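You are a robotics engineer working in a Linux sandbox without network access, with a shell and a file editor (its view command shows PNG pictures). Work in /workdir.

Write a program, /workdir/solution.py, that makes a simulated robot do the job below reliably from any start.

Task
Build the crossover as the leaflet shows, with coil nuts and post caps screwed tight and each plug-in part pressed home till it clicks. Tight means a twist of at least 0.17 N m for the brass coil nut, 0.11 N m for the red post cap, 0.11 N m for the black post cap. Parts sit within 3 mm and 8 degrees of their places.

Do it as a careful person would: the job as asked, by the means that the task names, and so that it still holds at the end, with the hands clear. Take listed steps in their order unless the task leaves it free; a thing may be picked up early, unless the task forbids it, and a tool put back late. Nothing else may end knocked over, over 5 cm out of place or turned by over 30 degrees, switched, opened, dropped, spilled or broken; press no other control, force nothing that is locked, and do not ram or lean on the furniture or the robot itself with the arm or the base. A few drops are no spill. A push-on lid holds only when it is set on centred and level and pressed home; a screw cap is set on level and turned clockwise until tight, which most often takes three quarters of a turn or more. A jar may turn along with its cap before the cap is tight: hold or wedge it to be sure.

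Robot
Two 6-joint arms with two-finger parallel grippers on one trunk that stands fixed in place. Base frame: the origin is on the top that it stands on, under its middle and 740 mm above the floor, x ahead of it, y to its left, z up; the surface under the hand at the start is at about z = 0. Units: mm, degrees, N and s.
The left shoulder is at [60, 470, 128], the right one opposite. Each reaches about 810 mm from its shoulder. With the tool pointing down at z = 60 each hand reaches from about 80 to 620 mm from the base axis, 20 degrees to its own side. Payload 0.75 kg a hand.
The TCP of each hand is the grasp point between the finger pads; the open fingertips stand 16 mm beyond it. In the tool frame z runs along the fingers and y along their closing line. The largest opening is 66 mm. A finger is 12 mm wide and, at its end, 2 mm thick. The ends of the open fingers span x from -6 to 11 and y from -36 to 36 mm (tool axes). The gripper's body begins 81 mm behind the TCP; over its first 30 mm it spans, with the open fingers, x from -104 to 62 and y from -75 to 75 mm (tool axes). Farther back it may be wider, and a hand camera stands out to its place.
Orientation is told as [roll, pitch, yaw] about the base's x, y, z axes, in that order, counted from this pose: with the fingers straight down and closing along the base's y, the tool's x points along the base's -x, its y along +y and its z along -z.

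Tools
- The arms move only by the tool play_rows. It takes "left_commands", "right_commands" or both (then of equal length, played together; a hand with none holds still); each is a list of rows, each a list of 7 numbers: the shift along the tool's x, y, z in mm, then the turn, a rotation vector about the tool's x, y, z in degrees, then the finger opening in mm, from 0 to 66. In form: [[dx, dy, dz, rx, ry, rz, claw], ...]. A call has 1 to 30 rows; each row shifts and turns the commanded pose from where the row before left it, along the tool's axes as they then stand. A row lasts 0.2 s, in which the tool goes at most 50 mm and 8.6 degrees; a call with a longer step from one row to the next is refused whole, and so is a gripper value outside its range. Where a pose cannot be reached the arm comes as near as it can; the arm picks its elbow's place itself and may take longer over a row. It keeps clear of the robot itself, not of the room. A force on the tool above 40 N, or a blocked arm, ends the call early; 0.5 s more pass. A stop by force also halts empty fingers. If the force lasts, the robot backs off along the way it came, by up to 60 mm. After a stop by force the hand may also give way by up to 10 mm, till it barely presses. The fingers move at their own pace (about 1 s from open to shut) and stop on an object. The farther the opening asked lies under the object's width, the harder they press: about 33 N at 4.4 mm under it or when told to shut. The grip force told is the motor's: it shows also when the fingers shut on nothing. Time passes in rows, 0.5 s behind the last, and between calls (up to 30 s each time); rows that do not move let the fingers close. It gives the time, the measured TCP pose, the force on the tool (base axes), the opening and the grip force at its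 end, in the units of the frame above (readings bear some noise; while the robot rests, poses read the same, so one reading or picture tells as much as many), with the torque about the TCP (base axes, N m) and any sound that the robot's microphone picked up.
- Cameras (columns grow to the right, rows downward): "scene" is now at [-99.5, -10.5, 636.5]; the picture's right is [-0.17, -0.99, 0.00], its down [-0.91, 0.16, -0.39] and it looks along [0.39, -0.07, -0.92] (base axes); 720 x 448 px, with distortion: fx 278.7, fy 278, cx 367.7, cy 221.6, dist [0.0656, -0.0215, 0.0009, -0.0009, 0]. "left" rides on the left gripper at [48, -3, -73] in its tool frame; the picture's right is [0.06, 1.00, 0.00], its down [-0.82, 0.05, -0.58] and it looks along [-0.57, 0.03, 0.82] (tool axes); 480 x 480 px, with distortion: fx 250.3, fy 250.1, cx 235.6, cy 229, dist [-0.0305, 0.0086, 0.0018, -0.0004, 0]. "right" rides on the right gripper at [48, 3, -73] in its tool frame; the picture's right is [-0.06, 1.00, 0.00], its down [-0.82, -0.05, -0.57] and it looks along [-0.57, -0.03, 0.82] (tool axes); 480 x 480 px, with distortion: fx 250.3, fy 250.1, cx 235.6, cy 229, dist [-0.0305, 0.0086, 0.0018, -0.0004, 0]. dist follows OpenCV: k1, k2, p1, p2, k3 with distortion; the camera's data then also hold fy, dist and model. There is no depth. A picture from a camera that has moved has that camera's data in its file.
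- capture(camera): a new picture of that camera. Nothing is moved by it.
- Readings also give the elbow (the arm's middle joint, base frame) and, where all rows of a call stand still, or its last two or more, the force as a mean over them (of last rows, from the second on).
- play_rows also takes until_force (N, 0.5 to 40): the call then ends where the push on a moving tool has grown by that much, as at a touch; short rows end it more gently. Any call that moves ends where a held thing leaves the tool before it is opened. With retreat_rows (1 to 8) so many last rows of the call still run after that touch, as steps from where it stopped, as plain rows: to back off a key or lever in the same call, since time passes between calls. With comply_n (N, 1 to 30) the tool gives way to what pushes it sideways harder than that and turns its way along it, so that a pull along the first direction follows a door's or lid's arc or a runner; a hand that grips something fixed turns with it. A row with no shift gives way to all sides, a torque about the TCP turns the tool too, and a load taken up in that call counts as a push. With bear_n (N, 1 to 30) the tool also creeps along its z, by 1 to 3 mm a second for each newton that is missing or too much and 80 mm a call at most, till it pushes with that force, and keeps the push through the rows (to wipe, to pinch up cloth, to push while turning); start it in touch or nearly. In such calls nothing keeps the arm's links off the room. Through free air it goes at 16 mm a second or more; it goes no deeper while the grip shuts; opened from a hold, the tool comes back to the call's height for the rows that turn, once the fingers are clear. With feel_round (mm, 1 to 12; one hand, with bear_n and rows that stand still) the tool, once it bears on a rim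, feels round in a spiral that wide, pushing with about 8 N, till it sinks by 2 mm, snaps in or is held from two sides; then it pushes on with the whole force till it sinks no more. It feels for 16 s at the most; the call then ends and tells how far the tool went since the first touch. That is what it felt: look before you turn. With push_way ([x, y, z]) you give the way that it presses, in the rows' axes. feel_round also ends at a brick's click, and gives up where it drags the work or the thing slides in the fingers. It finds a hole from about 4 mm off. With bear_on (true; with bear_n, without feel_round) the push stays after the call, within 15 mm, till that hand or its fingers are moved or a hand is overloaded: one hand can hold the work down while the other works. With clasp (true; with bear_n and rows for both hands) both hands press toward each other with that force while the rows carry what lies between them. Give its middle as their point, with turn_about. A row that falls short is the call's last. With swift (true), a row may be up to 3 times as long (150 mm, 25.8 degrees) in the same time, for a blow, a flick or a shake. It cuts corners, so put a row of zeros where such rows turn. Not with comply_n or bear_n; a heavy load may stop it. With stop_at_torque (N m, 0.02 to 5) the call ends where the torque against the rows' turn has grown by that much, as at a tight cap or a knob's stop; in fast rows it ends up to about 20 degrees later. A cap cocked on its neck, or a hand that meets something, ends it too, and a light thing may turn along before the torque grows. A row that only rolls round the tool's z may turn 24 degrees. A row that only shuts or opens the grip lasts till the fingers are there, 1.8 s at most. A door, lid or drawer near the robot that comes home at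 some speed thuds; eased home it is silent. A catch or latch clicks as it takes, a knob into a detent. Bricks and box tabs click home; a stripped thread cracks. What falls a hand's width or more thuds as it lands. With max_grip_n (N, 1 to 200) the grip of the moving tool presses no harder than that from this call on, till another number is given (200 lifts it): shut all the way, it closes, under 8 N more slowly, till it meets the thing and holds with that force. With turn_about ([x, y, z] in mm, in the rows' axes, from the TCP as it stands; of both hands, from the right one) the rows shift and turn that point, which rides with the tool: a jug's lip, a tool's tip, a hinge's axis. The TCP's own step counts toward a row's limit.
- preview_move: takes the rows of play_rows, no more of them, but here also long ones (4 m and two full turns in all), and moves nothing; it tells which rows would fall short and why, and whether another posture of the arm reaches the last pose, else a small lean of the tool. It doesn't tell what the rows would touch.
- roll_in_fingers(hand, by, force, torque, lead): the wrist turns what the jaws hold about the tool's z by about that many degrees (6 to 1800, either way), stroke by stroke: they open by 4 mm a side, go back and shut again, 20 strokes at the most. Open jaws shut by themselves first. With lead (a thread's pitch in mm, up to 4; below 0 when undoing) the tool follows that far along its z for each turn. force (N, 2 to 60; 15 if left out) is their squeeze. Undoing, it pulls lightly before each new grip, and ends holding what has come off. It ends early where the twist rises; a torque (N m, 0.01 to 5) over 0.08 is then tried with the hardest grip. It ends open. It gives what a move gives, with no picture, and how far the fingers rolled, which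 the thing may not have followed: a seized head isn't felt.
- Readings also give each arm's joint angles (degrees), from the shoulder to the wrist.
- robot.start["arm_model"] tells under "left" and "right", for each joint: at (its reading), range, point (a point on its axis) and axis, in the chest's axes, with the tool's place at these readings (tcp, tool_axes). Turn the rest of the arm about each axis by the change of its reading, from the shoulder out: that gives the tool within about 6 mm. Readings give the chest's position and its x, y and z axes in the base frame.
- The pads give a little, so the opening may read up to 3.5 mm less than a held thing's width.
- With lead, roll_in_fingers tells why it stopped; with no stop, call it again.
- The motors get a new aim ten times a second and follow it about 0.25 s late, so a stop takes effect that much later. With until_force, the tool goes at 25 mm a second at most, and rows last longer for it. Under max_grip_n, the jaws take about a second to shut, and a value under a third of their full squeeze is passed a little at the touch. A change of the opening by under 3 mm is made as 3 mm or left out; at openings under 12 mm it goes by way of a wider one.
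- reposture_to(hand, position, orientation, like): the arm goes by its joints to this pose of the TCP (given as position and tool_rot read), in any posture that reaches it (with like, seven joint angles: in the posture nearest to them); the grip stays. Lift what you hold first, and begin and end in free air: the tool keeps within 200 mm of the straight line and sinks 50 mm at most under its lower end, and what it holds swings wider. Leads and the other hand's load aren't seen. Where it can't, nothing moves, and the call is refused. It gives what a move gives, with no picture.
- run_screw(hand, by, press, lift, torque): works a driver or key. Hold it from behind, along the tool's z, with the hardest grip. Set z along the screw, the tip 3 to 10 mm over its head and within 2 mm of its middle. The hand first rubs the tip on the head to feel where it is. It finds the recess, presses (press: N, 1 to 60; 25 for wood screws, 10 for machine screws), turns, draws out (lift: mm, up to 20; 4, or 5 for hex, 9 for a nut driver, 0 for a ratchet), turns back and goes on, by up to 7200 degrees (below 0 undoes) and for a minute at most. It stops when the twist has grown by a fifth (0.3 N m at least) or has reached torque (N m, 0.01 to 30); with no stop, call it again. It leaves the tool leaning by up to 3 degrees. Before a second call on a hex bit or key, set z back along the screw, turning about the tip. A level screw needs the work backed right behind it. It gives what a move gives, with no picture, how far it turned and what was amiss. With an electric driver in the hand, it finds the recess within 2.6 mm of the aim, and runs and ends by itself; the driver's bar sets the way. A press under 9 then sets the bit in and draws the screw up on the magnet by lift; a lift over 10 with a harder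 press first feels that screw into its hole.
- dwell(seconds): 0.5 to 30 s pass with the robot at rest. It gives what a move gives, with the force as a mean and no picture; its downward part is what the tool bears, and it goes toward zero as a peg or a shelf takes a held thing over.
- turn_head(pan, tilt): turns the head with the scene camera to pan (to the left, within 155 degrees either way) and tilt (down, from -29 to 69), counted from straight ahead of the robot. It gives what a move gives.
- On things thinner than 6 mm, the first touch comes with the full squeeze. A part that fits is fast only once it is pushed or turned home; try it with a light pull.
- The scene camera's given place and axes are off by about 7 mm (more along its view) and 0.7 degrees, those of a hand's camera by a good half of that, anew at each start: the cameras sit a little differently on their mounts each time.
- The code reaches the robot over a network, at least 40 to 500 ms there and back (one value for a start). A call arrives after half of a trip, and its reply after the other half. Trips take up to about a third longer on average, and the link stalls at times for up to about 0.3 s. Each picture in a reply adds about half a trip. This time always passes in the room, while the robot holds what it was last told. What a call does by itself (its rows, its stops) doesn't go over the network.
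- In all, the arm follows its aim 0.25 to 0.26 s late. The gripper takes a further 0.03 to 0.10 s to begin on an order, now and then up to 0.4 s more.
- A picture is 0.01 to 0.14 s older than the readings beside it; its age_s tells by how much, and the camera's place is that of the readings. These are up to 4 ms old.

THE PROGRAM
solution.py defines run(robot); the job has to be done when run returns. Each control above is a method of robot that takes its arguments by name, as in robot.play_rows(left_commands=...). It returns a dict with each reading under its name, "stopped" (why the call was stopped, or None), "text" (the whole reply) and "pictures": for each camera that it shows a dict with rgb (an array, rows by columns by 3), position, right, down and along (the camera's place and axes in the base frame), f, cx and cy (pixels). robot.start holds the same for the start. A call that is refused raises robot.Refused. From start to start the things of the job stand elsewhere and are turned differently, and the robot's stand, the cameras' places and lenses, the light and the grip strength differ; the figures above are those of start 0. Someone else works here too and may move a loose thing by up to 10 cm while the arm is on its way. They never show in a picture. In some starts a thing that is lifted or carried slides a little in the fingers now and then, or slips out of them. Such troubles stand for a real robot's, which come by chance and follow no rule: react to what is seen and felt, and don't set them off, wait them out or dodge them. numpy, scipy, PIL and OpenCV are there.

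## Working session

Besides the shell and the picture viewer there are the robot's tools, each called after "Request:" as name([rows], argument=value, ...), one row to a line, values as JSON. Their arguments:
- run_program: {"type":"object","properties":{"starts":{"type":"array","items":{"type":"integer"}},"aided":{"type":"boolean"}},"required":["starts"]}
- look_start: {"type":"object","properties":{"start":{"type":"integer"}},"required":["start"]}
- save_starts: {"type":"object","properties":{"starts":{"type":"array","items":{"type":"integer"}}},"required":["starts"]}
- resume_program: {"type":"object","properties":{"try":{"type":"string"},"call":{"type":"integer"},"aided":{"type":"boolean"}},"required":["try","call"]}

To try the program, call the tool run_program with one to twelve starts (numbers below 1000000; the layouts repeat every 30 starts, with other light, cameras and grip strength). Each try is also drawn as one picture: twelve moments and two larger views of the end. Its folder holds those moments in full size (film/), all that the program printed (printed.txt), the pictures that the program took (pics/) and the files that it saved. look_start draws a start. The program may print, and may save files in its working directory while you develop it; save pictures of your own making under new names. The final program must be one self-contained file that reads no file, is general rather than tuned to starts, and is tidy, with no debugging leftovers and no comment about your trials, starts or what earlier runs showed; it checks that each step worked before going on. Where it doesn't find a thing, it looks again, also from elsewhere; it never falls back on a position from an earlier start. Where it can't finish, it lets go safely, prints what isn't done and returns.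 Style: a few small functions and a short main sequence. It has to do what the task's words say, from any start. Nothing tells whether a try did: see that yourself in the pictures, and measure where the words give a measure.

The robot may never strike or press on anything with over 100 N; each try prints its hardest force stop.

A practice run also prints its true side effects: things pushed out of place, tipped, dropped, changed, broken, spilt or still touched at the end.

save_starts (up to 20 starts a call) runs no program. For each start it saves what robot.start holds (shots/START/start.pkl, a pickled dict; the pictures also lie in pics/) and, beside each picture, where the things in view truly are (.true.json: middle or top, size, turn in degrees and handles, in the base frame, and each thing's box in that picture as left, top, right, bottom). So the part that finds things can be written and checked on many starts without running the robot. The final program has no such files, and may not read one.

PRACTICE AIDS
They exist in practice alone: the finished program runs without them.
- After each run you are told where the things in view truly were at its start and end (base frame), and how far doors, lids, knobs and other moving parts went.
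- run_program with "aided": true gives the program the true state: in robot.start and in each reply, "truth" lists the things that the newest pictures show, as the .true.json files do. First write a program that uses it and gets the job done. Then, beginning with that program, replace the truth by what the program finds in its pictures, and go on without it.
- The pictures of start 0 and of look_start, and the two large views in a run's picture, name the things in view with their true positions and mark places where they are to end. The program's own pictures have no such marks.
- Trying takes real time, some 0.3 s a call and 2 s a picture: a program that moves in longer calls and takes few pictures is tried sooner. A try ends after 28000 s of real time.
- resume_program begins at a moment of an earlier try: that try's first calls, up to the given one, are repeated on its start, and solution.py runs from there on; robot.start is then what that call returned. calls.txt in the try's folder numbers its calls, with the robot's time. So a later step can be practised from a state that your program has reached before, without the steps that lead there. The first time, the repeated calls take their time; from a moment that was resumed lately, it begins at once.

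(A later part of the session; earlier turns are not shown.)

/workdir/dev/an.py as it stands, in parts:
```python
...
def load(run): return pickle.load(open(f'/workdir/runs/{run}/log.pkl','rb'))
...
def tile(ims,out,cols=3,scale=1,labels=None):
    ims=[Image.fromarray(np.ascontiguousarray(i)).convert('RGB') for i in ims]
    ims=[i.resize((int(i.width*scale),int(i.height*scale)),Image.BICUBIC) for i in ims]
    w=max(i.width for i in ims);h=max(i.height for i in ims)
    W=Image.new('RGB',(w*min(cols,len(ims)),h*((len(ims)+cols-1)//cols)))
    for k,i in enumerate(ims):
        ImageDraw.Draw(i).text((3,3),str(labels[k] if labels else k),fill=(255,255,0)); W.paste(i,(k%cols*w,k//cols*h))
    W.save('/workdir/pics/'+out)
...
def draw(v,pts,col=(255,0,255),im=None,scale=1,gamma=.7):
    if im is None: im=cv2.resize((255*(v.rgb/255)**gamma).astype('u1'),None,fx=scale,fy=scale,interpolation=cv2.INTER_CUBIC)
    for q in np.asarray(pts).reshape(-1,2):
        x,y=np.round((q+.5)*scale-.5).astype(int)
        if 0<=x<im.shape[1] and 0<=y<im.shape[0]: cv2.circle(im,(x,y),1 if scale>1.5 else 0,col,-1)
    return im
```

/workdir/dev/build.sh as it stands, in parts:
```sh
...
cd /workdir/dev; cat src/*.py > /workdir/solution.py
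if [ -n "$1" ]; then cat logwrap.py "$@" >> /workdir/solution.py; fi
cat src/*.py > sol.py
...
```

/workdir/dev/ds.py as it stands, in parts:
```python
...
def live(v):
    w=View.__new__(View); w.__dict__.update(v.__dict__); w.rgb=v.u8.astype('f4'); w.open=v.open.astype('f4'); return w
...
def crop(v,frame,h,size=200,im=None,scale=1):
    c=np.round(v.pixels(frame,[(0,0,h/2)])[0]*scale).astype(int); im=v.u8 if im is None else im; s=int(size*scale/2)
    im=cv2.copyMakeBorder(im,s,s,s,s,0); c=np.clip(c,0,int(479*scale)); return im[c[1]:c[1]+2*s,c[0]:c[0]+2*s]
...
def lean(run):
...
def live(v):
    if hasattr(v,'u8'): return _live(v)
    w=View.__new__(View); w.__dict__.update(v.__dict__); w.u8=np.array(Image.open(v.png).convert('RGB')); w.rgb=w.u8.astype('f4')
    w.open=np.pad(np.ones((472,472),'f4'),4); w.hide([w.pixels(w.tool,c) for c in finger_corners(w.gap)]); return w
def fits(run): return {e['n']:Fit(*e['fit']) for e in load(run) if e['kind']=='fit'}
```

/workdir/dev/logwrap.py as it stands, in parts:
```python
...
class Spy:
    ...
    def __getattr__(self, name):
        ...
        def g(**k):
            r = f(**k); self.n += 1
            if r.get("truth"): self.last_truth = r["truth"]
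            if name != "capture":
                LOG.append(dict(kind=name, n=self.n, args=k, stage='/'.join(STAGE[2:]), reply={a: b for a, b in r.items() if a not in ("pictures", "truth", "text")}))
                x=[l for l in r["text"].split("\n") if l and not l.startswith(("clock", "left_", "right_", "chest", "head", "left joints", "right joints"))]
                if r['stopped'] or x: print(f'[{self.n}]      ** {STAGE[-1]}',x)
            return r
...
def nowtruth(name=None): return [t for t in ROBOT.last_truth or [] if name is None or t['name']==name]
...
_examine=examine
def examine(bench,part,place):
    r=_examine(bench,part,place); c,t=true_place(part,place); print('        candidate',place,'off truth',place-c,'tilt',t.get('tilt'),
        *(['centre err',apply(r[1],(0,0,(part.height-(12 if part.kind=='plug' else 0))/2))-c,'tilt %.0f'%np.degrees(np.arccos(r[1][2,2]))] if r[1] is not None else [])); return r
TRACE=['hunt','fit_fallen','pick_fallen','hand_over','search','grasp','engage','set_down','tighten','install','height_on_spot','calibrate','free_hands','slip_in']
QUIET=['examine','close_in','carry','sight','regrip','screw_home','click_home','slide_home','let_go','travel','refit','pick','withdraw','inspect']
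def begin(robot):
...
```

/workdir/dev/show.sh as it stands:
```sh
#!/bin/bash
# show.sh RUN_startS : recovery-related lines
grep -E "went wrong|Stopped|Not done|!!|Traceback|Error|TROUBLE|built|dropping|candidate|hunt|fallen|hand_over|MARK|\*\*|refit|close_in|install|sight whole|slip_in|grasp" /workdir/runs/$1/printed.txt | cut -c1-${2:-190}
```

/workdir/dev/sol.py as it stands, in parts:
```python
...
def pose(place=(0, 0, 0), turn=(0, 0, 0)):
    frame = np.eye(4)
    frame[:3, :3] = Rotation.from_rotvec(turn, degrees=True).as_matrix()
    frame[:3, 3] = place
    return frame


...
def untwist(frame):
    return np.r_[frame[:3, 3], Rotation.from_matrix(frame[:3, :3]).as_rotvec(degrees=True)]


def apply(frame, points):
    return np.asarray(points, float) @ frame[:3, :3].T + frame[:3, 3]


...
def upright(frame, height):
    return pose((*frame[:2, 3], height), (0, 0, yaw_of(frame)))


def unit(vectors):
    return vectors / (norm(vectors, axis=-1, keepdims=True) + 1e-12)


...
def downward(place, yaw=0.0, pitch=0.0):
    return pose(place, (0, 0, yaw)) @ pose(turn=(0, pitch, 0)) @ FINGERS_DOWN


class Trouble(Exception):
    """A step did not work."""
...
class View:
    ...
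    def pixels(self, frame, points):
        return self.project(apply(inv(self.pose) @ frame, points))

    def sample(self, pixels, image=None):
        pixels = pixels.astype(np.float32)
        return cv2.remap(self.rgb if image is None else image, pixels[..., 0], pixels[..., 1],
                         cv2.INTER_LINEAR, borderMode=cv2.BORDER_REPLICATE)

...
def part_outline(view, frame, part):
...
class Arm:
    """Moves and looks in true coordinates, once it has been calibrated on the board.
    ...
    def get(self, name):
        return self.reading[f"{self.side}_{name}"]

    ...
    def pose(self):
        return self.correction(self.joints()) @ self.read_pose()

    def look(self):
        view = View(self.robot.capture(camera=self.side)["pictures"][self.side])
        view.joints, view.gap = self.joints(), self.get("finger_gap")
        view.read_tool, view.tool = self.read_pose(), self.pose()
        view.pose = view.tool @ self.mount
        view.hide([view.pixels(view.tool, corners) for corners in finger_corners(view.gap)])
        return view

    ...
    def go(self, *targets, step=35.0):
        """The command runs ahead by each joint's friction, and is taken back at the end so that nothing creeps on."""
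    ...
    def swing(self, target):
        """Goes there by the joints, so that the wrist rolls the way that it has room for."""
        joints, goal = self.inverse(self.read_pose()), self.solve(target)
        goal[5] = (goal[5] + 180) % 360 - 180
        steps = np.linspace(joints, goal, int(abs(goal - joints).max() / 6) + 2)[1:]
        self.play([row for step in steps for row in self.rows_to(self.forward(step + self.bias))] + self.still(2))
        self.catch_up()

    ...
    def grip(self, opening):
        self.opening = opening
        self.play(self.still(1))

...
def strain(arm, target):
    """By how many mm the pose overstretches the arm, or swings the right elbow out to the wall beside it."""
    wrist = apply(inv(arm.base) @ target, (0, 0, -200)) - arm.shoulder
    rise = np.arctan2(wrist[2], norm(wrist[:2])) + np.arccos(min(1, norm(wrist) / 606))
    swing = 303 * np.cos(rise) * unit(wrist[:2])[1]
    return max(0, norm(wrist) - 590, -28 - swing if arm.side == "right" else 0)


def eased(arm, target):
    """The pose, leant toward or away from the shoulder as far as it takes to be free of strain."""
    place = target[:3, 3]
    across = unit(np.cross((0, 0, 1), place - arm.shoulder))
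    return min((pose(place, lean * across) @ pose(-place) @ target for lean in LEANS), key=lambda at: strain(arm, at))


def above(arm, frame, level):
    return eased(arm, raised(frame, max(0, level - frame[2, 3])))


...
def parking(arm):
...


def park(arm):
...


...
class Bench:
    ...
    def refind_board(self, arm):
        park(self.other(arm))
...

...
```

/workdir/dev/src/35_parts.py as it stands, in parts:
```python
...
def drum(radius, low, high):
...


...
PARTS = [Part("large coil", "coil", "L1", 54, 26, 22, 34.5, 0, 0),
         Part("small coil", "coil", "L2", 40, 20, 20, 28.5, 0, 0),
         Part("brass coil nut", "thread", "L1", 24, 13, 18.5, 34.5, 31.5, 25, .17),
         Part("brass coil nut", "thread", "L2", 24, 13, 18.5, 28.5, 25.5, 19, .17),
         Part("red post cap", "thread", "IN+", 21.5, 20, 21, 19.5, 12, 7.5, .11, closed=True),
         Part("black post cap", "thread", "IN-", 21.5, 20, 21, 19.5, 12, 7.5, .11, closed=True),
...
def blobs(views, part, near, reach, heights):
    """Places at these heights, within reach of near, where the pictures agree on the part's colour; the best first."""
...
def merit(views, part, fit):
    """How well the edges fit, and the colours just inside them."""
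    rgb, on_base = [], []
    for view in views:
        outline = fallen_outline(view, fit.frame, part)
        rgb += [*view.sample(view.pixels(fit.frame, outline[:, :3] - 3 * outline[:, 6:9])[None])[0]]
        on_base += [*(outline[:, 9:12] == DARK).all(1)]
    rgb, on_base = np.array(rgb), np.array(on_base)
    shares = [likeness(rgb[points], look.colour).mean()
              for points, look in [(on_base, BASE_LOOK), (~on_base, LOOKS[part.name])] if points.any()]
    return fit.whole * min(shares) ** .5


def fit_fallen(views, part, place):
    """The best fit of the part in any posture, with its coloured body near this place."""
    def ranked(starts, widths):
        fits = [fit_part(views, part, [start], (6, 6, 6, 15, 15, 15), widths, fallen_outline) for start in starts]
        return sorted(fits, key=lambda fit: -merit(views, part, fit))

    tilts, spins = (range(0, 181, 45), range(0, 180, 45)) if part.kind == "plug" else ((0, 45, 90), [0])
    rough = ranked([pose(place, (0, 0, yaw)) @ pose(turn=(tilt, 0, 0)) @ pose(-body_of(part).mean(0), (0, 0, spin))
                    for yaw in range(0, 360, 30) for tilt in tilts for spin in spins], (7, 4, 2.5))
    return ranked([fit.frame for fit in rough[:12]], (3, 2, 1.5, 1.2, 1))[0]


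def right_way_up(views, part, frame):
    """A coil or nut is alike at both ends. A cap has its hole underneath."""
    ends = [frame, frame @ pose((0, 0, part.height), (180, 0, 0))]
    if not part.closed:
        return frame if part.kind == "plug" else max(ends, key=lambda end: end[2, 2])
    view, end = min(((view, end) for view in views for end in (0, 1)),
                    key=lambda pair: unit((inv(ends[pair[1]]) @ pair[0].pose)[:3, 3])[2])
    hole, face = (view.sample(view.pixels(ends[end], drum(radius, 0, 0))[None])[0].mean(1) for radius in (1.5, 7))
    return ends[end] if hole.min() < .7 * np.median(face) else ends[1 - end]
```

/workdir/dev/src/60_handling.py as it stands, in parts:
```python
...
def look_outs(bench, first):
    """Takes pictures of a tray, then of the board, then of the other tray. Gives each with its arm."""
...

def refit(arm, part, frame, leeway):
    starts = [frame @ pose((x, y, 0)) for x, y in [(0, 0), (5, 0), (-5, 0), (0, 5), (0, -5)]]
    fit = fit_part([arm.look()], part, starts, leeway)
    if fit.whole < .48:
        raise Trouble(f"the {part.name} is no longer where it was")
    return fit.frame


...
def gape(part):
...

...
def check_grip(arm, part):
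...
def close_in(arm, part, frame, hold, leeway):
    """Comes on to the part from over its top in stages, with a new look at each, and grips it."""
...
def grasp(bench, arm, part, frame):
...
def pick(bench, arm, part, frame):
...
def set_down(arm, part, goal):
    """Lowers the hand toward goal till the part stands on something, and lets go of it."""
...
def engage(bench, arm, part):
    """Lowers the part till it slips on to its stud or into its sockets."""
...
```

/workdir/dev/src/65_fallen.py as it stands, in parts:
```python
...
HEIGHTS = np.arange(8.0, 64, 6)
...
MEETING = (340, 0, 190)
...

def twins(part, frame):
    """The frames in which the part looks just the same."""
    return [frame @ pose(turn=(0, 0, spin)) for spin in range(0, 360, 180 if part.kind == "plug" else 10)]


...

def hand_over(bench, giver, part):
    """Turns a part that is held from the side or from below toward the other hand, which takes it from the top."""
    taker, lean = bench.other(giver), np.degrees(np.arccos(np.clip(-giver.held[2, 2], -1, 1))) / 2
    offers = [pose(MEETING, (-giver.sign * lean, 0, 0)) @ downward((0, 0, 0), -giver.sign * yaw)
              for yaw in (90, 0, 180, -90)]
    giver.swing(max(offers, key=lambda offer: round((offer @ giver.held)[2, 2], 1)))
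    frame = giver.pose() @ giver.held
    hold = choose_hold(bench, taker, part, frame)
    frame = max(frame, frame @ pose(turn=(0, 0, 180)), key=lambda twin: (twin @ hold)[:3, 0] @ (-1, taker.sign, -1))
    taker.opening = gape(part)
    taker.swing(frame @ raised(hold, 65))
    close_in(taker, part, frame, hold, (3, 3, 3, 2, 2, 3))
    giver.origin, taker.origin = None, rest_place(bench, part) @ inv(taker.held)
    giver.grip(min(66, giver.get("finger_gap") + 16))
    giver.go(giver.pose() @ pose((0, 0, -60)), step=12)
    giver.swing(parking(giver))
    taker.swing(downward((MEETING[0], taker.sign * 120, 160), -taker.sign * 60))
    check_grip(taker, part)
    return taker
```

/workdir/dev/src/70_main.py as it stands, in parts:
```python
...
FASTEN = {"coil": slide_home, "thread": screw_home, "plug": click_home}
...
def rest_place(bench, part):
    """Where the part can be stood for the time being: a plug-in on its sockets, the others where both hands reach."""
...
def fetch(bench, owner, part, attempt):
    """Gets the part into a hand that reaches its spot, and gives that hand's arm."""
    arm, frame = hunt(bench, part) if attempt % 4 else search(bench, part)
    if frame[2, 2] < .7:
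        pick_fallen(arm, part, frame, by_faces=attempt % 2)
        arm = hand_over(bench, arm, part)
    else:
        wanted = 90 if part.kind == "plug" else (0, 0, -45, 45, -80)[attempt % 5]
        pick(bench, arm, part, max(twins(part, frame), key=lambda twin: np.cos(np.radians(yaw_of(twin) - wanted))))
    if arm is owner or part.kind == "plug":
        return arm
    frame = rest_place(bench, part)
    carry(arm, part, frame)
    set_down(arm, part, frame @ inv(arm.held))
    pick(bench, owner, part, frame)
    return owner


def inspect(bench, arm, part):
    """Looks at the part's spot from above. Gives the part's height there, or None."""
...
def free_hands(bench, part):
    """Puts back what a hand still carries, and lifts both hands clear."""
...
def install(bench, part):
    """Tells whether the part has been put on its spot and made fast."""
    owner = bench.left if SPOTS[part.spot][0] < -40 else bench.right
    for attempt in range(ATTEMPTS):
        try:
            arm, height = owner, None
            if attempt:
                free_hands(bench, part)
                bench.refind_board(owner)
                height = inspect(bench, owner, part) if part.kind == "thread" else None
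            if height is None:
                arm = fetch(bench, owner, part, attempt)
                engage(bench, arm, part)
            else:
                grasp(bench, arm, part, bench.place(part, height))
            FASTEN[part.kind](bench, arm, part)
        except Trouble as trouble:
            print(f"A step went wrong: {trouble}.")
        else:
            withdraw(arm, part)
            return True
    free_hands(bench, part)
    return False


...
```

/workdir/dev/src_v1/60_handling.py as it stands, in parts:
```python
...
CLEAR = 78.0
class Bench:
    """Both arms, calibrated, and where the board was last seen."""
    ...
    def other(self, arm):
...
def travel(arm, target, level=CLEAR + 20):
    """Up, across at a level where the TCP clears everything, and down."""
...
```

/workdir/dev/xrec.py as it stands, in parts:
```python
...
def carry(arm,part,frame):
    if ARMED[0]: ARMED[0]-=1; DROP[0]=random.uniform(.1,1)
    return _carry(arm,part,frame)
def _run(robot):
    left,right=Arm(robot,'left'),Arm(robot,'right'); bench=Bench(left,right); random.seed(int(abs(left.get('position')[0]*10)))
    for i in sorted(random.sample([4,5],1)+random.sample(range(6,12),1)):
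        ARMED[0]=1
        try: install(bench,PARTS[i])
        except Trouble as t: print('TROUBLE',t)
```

```bash
cd /workdir/dev; cat > n9.py <<'E'
from ds import *
import sys
ims=[];lab=[]
for run in sys.argv[1:]:
    V=lean(run); F=fits(run)
    for v in V:
        if v.tag=='hand_over/close_in/refit':
            w=live(v); f=F[v.n]; t=[t for t in v.truth if t['name']==v.part.name]
            c=apply(f.frame,(0,0,(v.part.height-(12 if v.part.kind=='plug' else 0))/2))
            print(run,v.part.name,'%.2f'%f.whole,'err',c-apply(v.W,t[0]['centre']) if t else None,'tilt %.0f'%np.degrees(np.arccos(f.frame[2,2])),t and t[0]['tilt'],'hold',untwist(inv(f.frame)@v.tool)[:3])
            ims.append(crop(w,f.frame,v.part.height/2,150,draw(w,w.pixels(f.frame,part_outline(w,f.frame,w.part)[:,:3]),scale=2,gamma=.6),2)); lab.append('%.2f'%f.whole)
tile(ims,'t1.png',6,1,lab)
E
python3 n9.py 032_start100 032_start103 032_start104 032_start107
```

```text
032_start100 red post cap 0.80 err [-1.05 -1.55  0.82] tilt 42 40 hold [ 0.92 -4.6  87.24]
032_start100 red post cap 0.72 err [-1.19 -2.13  2.78] tilt 46 40 hold [ 3.01 -0.1  38.58]
032_start100 red post cap 0.71 err [-1.95 -0.79  1.76] tilt 46 40 hold [ 1.5   0.15 21.34]
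032_start103 black post cap 0.59 err [ 0.71 -3.03  1.24] tilt 49 43 hold [ 6.12  0.57 85.73]
032_start103 black post cap 0.52 err [-0.9  -8.54  2.94] tilt 50 42 hold [ 2.62 -0.92 35.73]
032_start103 black post cap 0.49 err [ -2.22 -14.75   3.11] tilt 52 43 hold [ 3.84 -0.57 15.8 ]
032_start104 blue plug-in capacitor 0.80 err [-0.57  0.54  0.09] tilt 46 46 hold [ 3.59  1.52 84.45]
032_start104 blue plug-in capacitor 0.81 err [-0.47  1.01  0.09] tilt 46 46 hold [-1.98 -0.35 70.1 ]
032_start104 blue plug-in capacitor 0.76 err [-1.49 -0.5  -0.18] tilt 46 46 hold [-0.58  0.45 22.58]
032_start107 blue plug-in capacitor 0.79 err [-1.35  0.34 -0.35] tilt 47 47 hold [ 0.94 -3.16 88.76]
032_start107 blue plug-in capacitor 0.79 err [-0.71 -0.35 -0.22] tilt 47 47 hold [ 0.61  0.36 70.94]
032_start107 blue plug-in capacitor 0.74 err [-0.21 -1.35 -0.7 ] tilt 47 47 hold [ 0.05  0.86 22.31]
```

View /workdir/pics/t1.png

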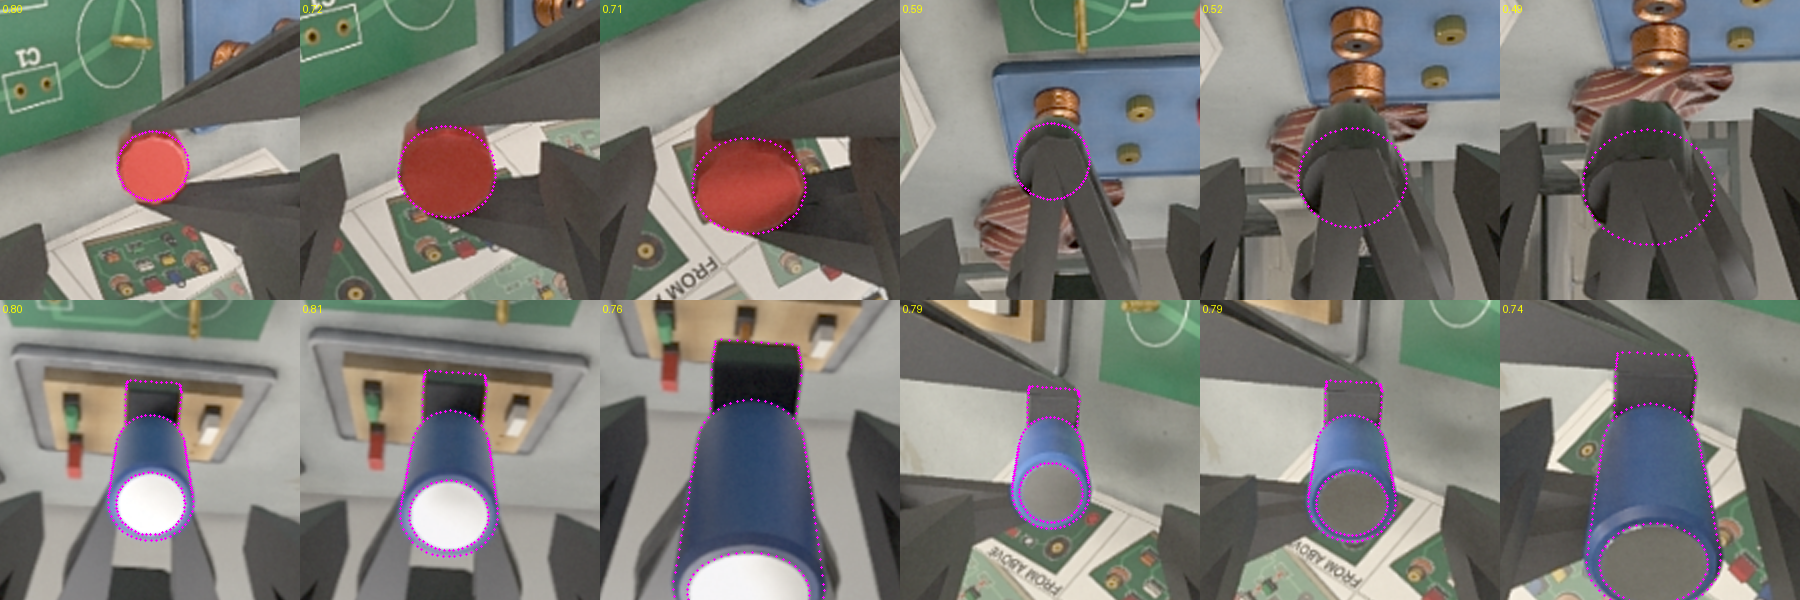

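```bash
cd /workdir/dev; python3 - <<'E'
def sub(path, old, new):
    s=open(path).read(); assert s.count(old)==1,(path,old,s.count(old)); open(path,'w').write(s.replace(old,new))
P='src/35_parts.py'
sub(P,'min(shares) ** .5','min(shares) ** .3')
sub(P,'''    """The best fit of the part in any posture, with its coloured body near this place."""''','''    """The part's frame, if it is seen in any posture with its coloured body near this place."""''')
sub(P,'''    return ranked([fit.frame for fit in rough[:12]], (3, 2, 1.5, 1.2, 1))[0]
''','''    best = ranked([fit.frame for fit in rough[:12]], (3, 2, 1.5, 1.2, 1))[0]
    if merit(views, part, best) < .52:
        return None
    return best.frame if part.kind == "plug" else right_way_up(views, part, best.frame)
''')
s=open(P).read(); a=s.index('def right_way_up')
s=s[:a]+'''def right_way_up(views, part, frame):
    """A coil or nut is alike at both ends. A cap has its hole underneath."""
    ends = [frame, frame @ pose((0, 0, part.height), (180, 0, 0))]
    frame = max(ends, key=lambda end: end[2, 2])
    if part.closed:
        view, end = min(((view, end) for view in views for end in (0, 1)),
                        key=lambda pair: unit((inv(ends[pair[1]]) @ pair[0].pose)[:3, 3])[2])
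        hole, face = (view.sample(view.pixels(ends[end], drum(radius, 0, 0))[None])[0].mean(1) for radius in (1.5, 7))
        frame = ends[end] if hole.min() < .7 * np.median(face) else ends[1 - end]
    return upright(frame, frame[2, 3]) if frame[2, 2] > .98 else frame


'''
open(P,'w').write(s)
P='src/65_fallen.py'
s=open(P).read(); a=s.index('def examine'); b=s.index('def twins')
s=s[:a]+'''def examine(bench, arm, part, place):
    """Looks at the place from three sides. Gives the part's frame, if it is there."""
    park(bench.other(arm))
    away, views = place - arm.shoulder, []
    for yaw in np.degrees(np.arctan2(away[1], away[0])) + (-60, 0, 60):
        target = eased(arm, downward((*place[:2], CLEAR + 20), yaw) @ pose((55, 0, 0)))
        if strain(arm, target) == 0:
            travel(arm, target)
            views.append(arm.look())
    places = blobs(views, part, place, 16, HEIGHTS) if len(views) > 1 else []
    return fit_fallen(views, part, places[0]) if len(places) else None


def hunt(bench, part):
    """Like search, but for a part that may lie anyhow. It keeps off the leaflet, which stands behind the board."""
    views, middle = [view for _, view in look_outs(bench, bench.left)], bench.board[:2, 3]
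    mounted = [bench.place(other, 0)[:2, 3] for other in PARTS[:PARTS.index(part)] if other.spot != part.spot]
    places = [place for place in blobs(views, part, middle, 390, HEIGHTS[::2])
              if 90 < place[0] < middle[0] + 115 and all(norm(place[:2] - taken) > 14 for taken in mounted)]
    for place in places[:8]:
        arm = min(bench.left, bench.right, key=lambda each: norm(place - each.shoulder))
        frame = examine(bench, arm, part, place)
        if frame is not None:
            return arm, frame
    raise Trouble(f"the {part.name} was not found")


'''+s[b:]
a=s.index('    close_in(taker')
s=s[:a]+'''    try:
        close_in(taker, part, frame, hold, (3, 3, 3, 2, 2, 3) if part.kind == "plug" else None)
    except Trouble:
        back_away(taker, gape(part))
        raise
    taker.origin = rest_place(bench, part) @ inv(taker.held)
    back_away(giver, min(66, giver.get("finger_gap") + 16))
    taker.swing(downward((MEETING[0] - 60, taker.sign * 120, 160), -taker.sign * 60))
    check_grip(taker, part)
    return taker


'''
s=s.replace('''def hand_over''','''def back_away(arm, opening):
    arm.grip(opening)
    arm.go(arm.pose() @ pose((0, 0, -60)), step=12)
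    arm.swing(parking(arm))


def hand_over''')
open(P,'w').write(s)
P='src/60_handling.py'
sub(P,'''def refit(arm, part, frame, leeway):
''','''def refit(arm, part, frame, leeway):
    """The part's frame as it is seen now. With no leeway, it is taken on trust."""
    if leeway is None:
        return frame
''')
P='src/70_main.py'
s=open(P).read()
a=s.index('    if arm is owner or part.kind'); b=s.index('    frame = rest_place(bench, part)\n    carry')
s=s[:a]+'''    if part.kind == "plug" or arm is owner and not lying:
        return arm
'''+s[b:]
s=s.replace('''    if frame[2, 2] < .7:
''','''    lying = frame[2, 2] < .7
    if lying:
''')
a=s.index('    for attempt in range(ATTEMPTS)'); b=s.index('        except Trouble as trouble:\n            print(f"A step')
s=s[:a]+'''    on_thread = False
    for attempt in range(ATTEMPTS):
        try:
            if attempt:
                free_hands(bench, part)
                bench.refind_board(owner)
            arm, height = owner, inspect(bench, owner, part) if on_thread else None
            on_thread = False
            if height is None:
                arm = fetch(bench, owner, part, attempt)
                engage(bench, arm, part)
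            else:
                grasp(bench, arm, part, bench.place(part, height))
            on_thread = part.kind == "thread"
            FASTEN[part.kind](bench, arm, part)
'''+s[b:]
open(P,'w').write(s)

sub('logwrap.py','''def examine(bench,part,place):
    r=_examine(bench,part,place);''','''_merit=merit; MERIT=[0]
def merit(v,p,f): MERIT[:]=_merit(v,p,f),f.whole; return MERIT[0]
def examine(bench,arm,part,place):
    MERIT[:]=[0]; r=None,_examine(bench,arm,part,place); print('        merit',np.array(MERIT),end='');''')
sub('logwrap.py','if r[1] is not None else [])); return r','if r[1] is not None else [])); return r[1]')
sub('logwrap.py',"TRACE=['hunt','fit_fallen',","TRACE=['hunt',")
sub('logwrap.py',"QUIET=['examine',","QUIET=['fit_fallen','examine',")
sub('logwrap.py','"right joints"))]','"right joints", "stops so far"))]')
s=open('xrec.py').read(); a=s.index('def _run')
s=s[:a].replace('uniform(.1,1)','uniform(.3,1)')+'''
import json,glob,os
def layout(robot):
    c=[t['centre'] for t in robot.start['truth'] if t['name'] in ('grey parts tray','crossover leaflet','blue parts tray','crossover board')]
    def d(n):
        T=[t['centre'] for t in pickle.load(open(f'/workdir/dev/layouts.pkl','rb'))[n]]
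        return sum(min(norm(np.subtract(a,b)) for b in T) for a in c)
    return min(range(30),key=d)
def flip(bench,part):
    """own test: turn the part over and stand it on the board"""
    arm,frame=search(bench,part); pick(bench,arm,part,frame); arm.go(above(arm,arm.pose(),160))
    arm.held=arm.held@pose((0,0,part.height),(180,0,0))@pose(turn=(0,0,90))
    arm=hand_over(bench,arm,part); frame=rest_place(bench,part); carry(arm,part,frame); set_down(arm,part,frame@inv(arm.held)); print('FLIPPED',nowtruth(part.name))
_search=search; SKIP=[0]
def search(bench,part):
    if SKIP[0]: SKIP[0]=0; raise Trouble('(test) go on to hunt')
    return _search(bench,part)
def _run(robot):
    left,right=Arm(robot,'left'),Arm(robot,'right'); bench=Bench(left,right); random.seed(int(abs(left.get('position')[0]*10)))
    for what,i in PLANS[layout(robot)]:
        print('TEST',what,PARTS[i].name)
        try:
            if what=='flip': flip(bench,PARTS[i]); SKIP[0]=1
            if what=='drop': ARMED[0]=1
            install(bench,PARTS[i])
        except Trouble as t: print('TROUBLE',t)
'''
open('xrec.py','w').write(s)
import json,glob,pickle
L={}
for n in range(30):
    L[n]=[]
    for f in glob.glob(f'/workdir/shots/{n}/pics/*.true.json'):
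        j=json.load(open(f)); j=j if isinstance(j,list) else j.get('things') or list(j.values())[0]
        L[n]+=[dict(centre=t.get('centre') or t.get('middle')) for t in j if t.get('centre') or t.get('middle')]
pickle.dump(L,open('layouts.pkl','wb')); print(L[0][:2],[len(v) for v in L.values()])
E
cat > xshort.py <<'E'
ATTEMPTS=4
PLANS={10:[('flip',0),('flip',2)],11:[('drop',9),('drop',11)],13:[('drop',8),('drop',10)],14:[('flip',5),('drop',7)],16:[('drop',1),('drop',10)],25:[('drop',4),('drop',11)]}
E
./build.sh xrec.py xshort.py; python3 lint.py
```

```text
[{'centre': [359.0, 322.0, 18.0]}, {'centre': [355.0, 234.0, 15.0]}] [48, 48, 48, 48, 48, 48, 48, 48, 48, 48, 48, 48, 48, 48, 48, 48, 48, 48, 48, 48, 48, 48, 48, 48, 48, 48, 48, 48, 48, 48]
unused {'run'}
long [271, 610, 1198] 1199 lines
```

```bash
cd /workdir; ls dev dev/src; wc -l dev/src/*.py
```

```text
dev:
an.py
b1.py
b2.pkl
b2.py
b3.py
b4.py
b5.py
b6.py
b7.py
b8.pkl
b8.py
build.sh
c1.py
cache.py
chain_027_start15.pkl
chain_027_start4.pkl
chain_027_start8.pkl
chain_027_start9.pkl
chain_028_start33.pkl
chain_028_start35.pkl
chain_028_start38.pkl
chain_028_start4.pkl
chain_028_start45.pkl
chain_028_start52.pkl
data_025_start3.pkl
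data_026_start12.pkl
data_026_start19.pkl
data_026_start22.pkl
data_026_start4.pkl
data_026_start5.pkl
data_026_start8.pkl
ds.py
e2.py
e3.py
e4.py
e5.py
e6.py
f1.py
f2.py
f3.pkl
f3.py
j1.py
j2.py
k1.py
k10.pkl
k10.py
k11.py
k12.py
k2.py
k3.py
k4.py
k5.pkl
k5.py
k6.py
k7.py
k8.py
k9.py
layouts.pkl
lint.py
logwrap.py
m1.py
m2.py
m3.py
m4.py
m5.py
m6.py
m7.py
m8.py
m9.py
mont.py
n1.py
n2.py
n3.py
n4.py
n5.py
n6.py
n7.py
n8.py
n9.py
o1.txt
o2.txt
old
p1.py
q1.py
r1.py
r2.py
show.sh
sol.py
src
src_v1
src_v2
src_v3
src_v4
t1.py
t2.py
t3.py
v1.py
xcommon.py
xdrop.py
xlib.py
xnone.py
xrec.py
xshort.py

dev/src:
10_geometry.py
20_vision.py
30_board.py
35_parts.py
40_arm.py
50_setup.py
60_handling.py
65_fallen.py
70_main.py
   63 dev/src/10_geometry.py
  123 dev/src/20_vision.py
   51 dev/src/30_board.py
  182 dev/src/35_parts.py
  217 dev/src/40_arm.py
  114 dev/src/50_setup.py
  253 dev/src/60_handling.py
  105 dev/src/65_fallen.py
   90 dev/src/70_main.py
 1198 total
```

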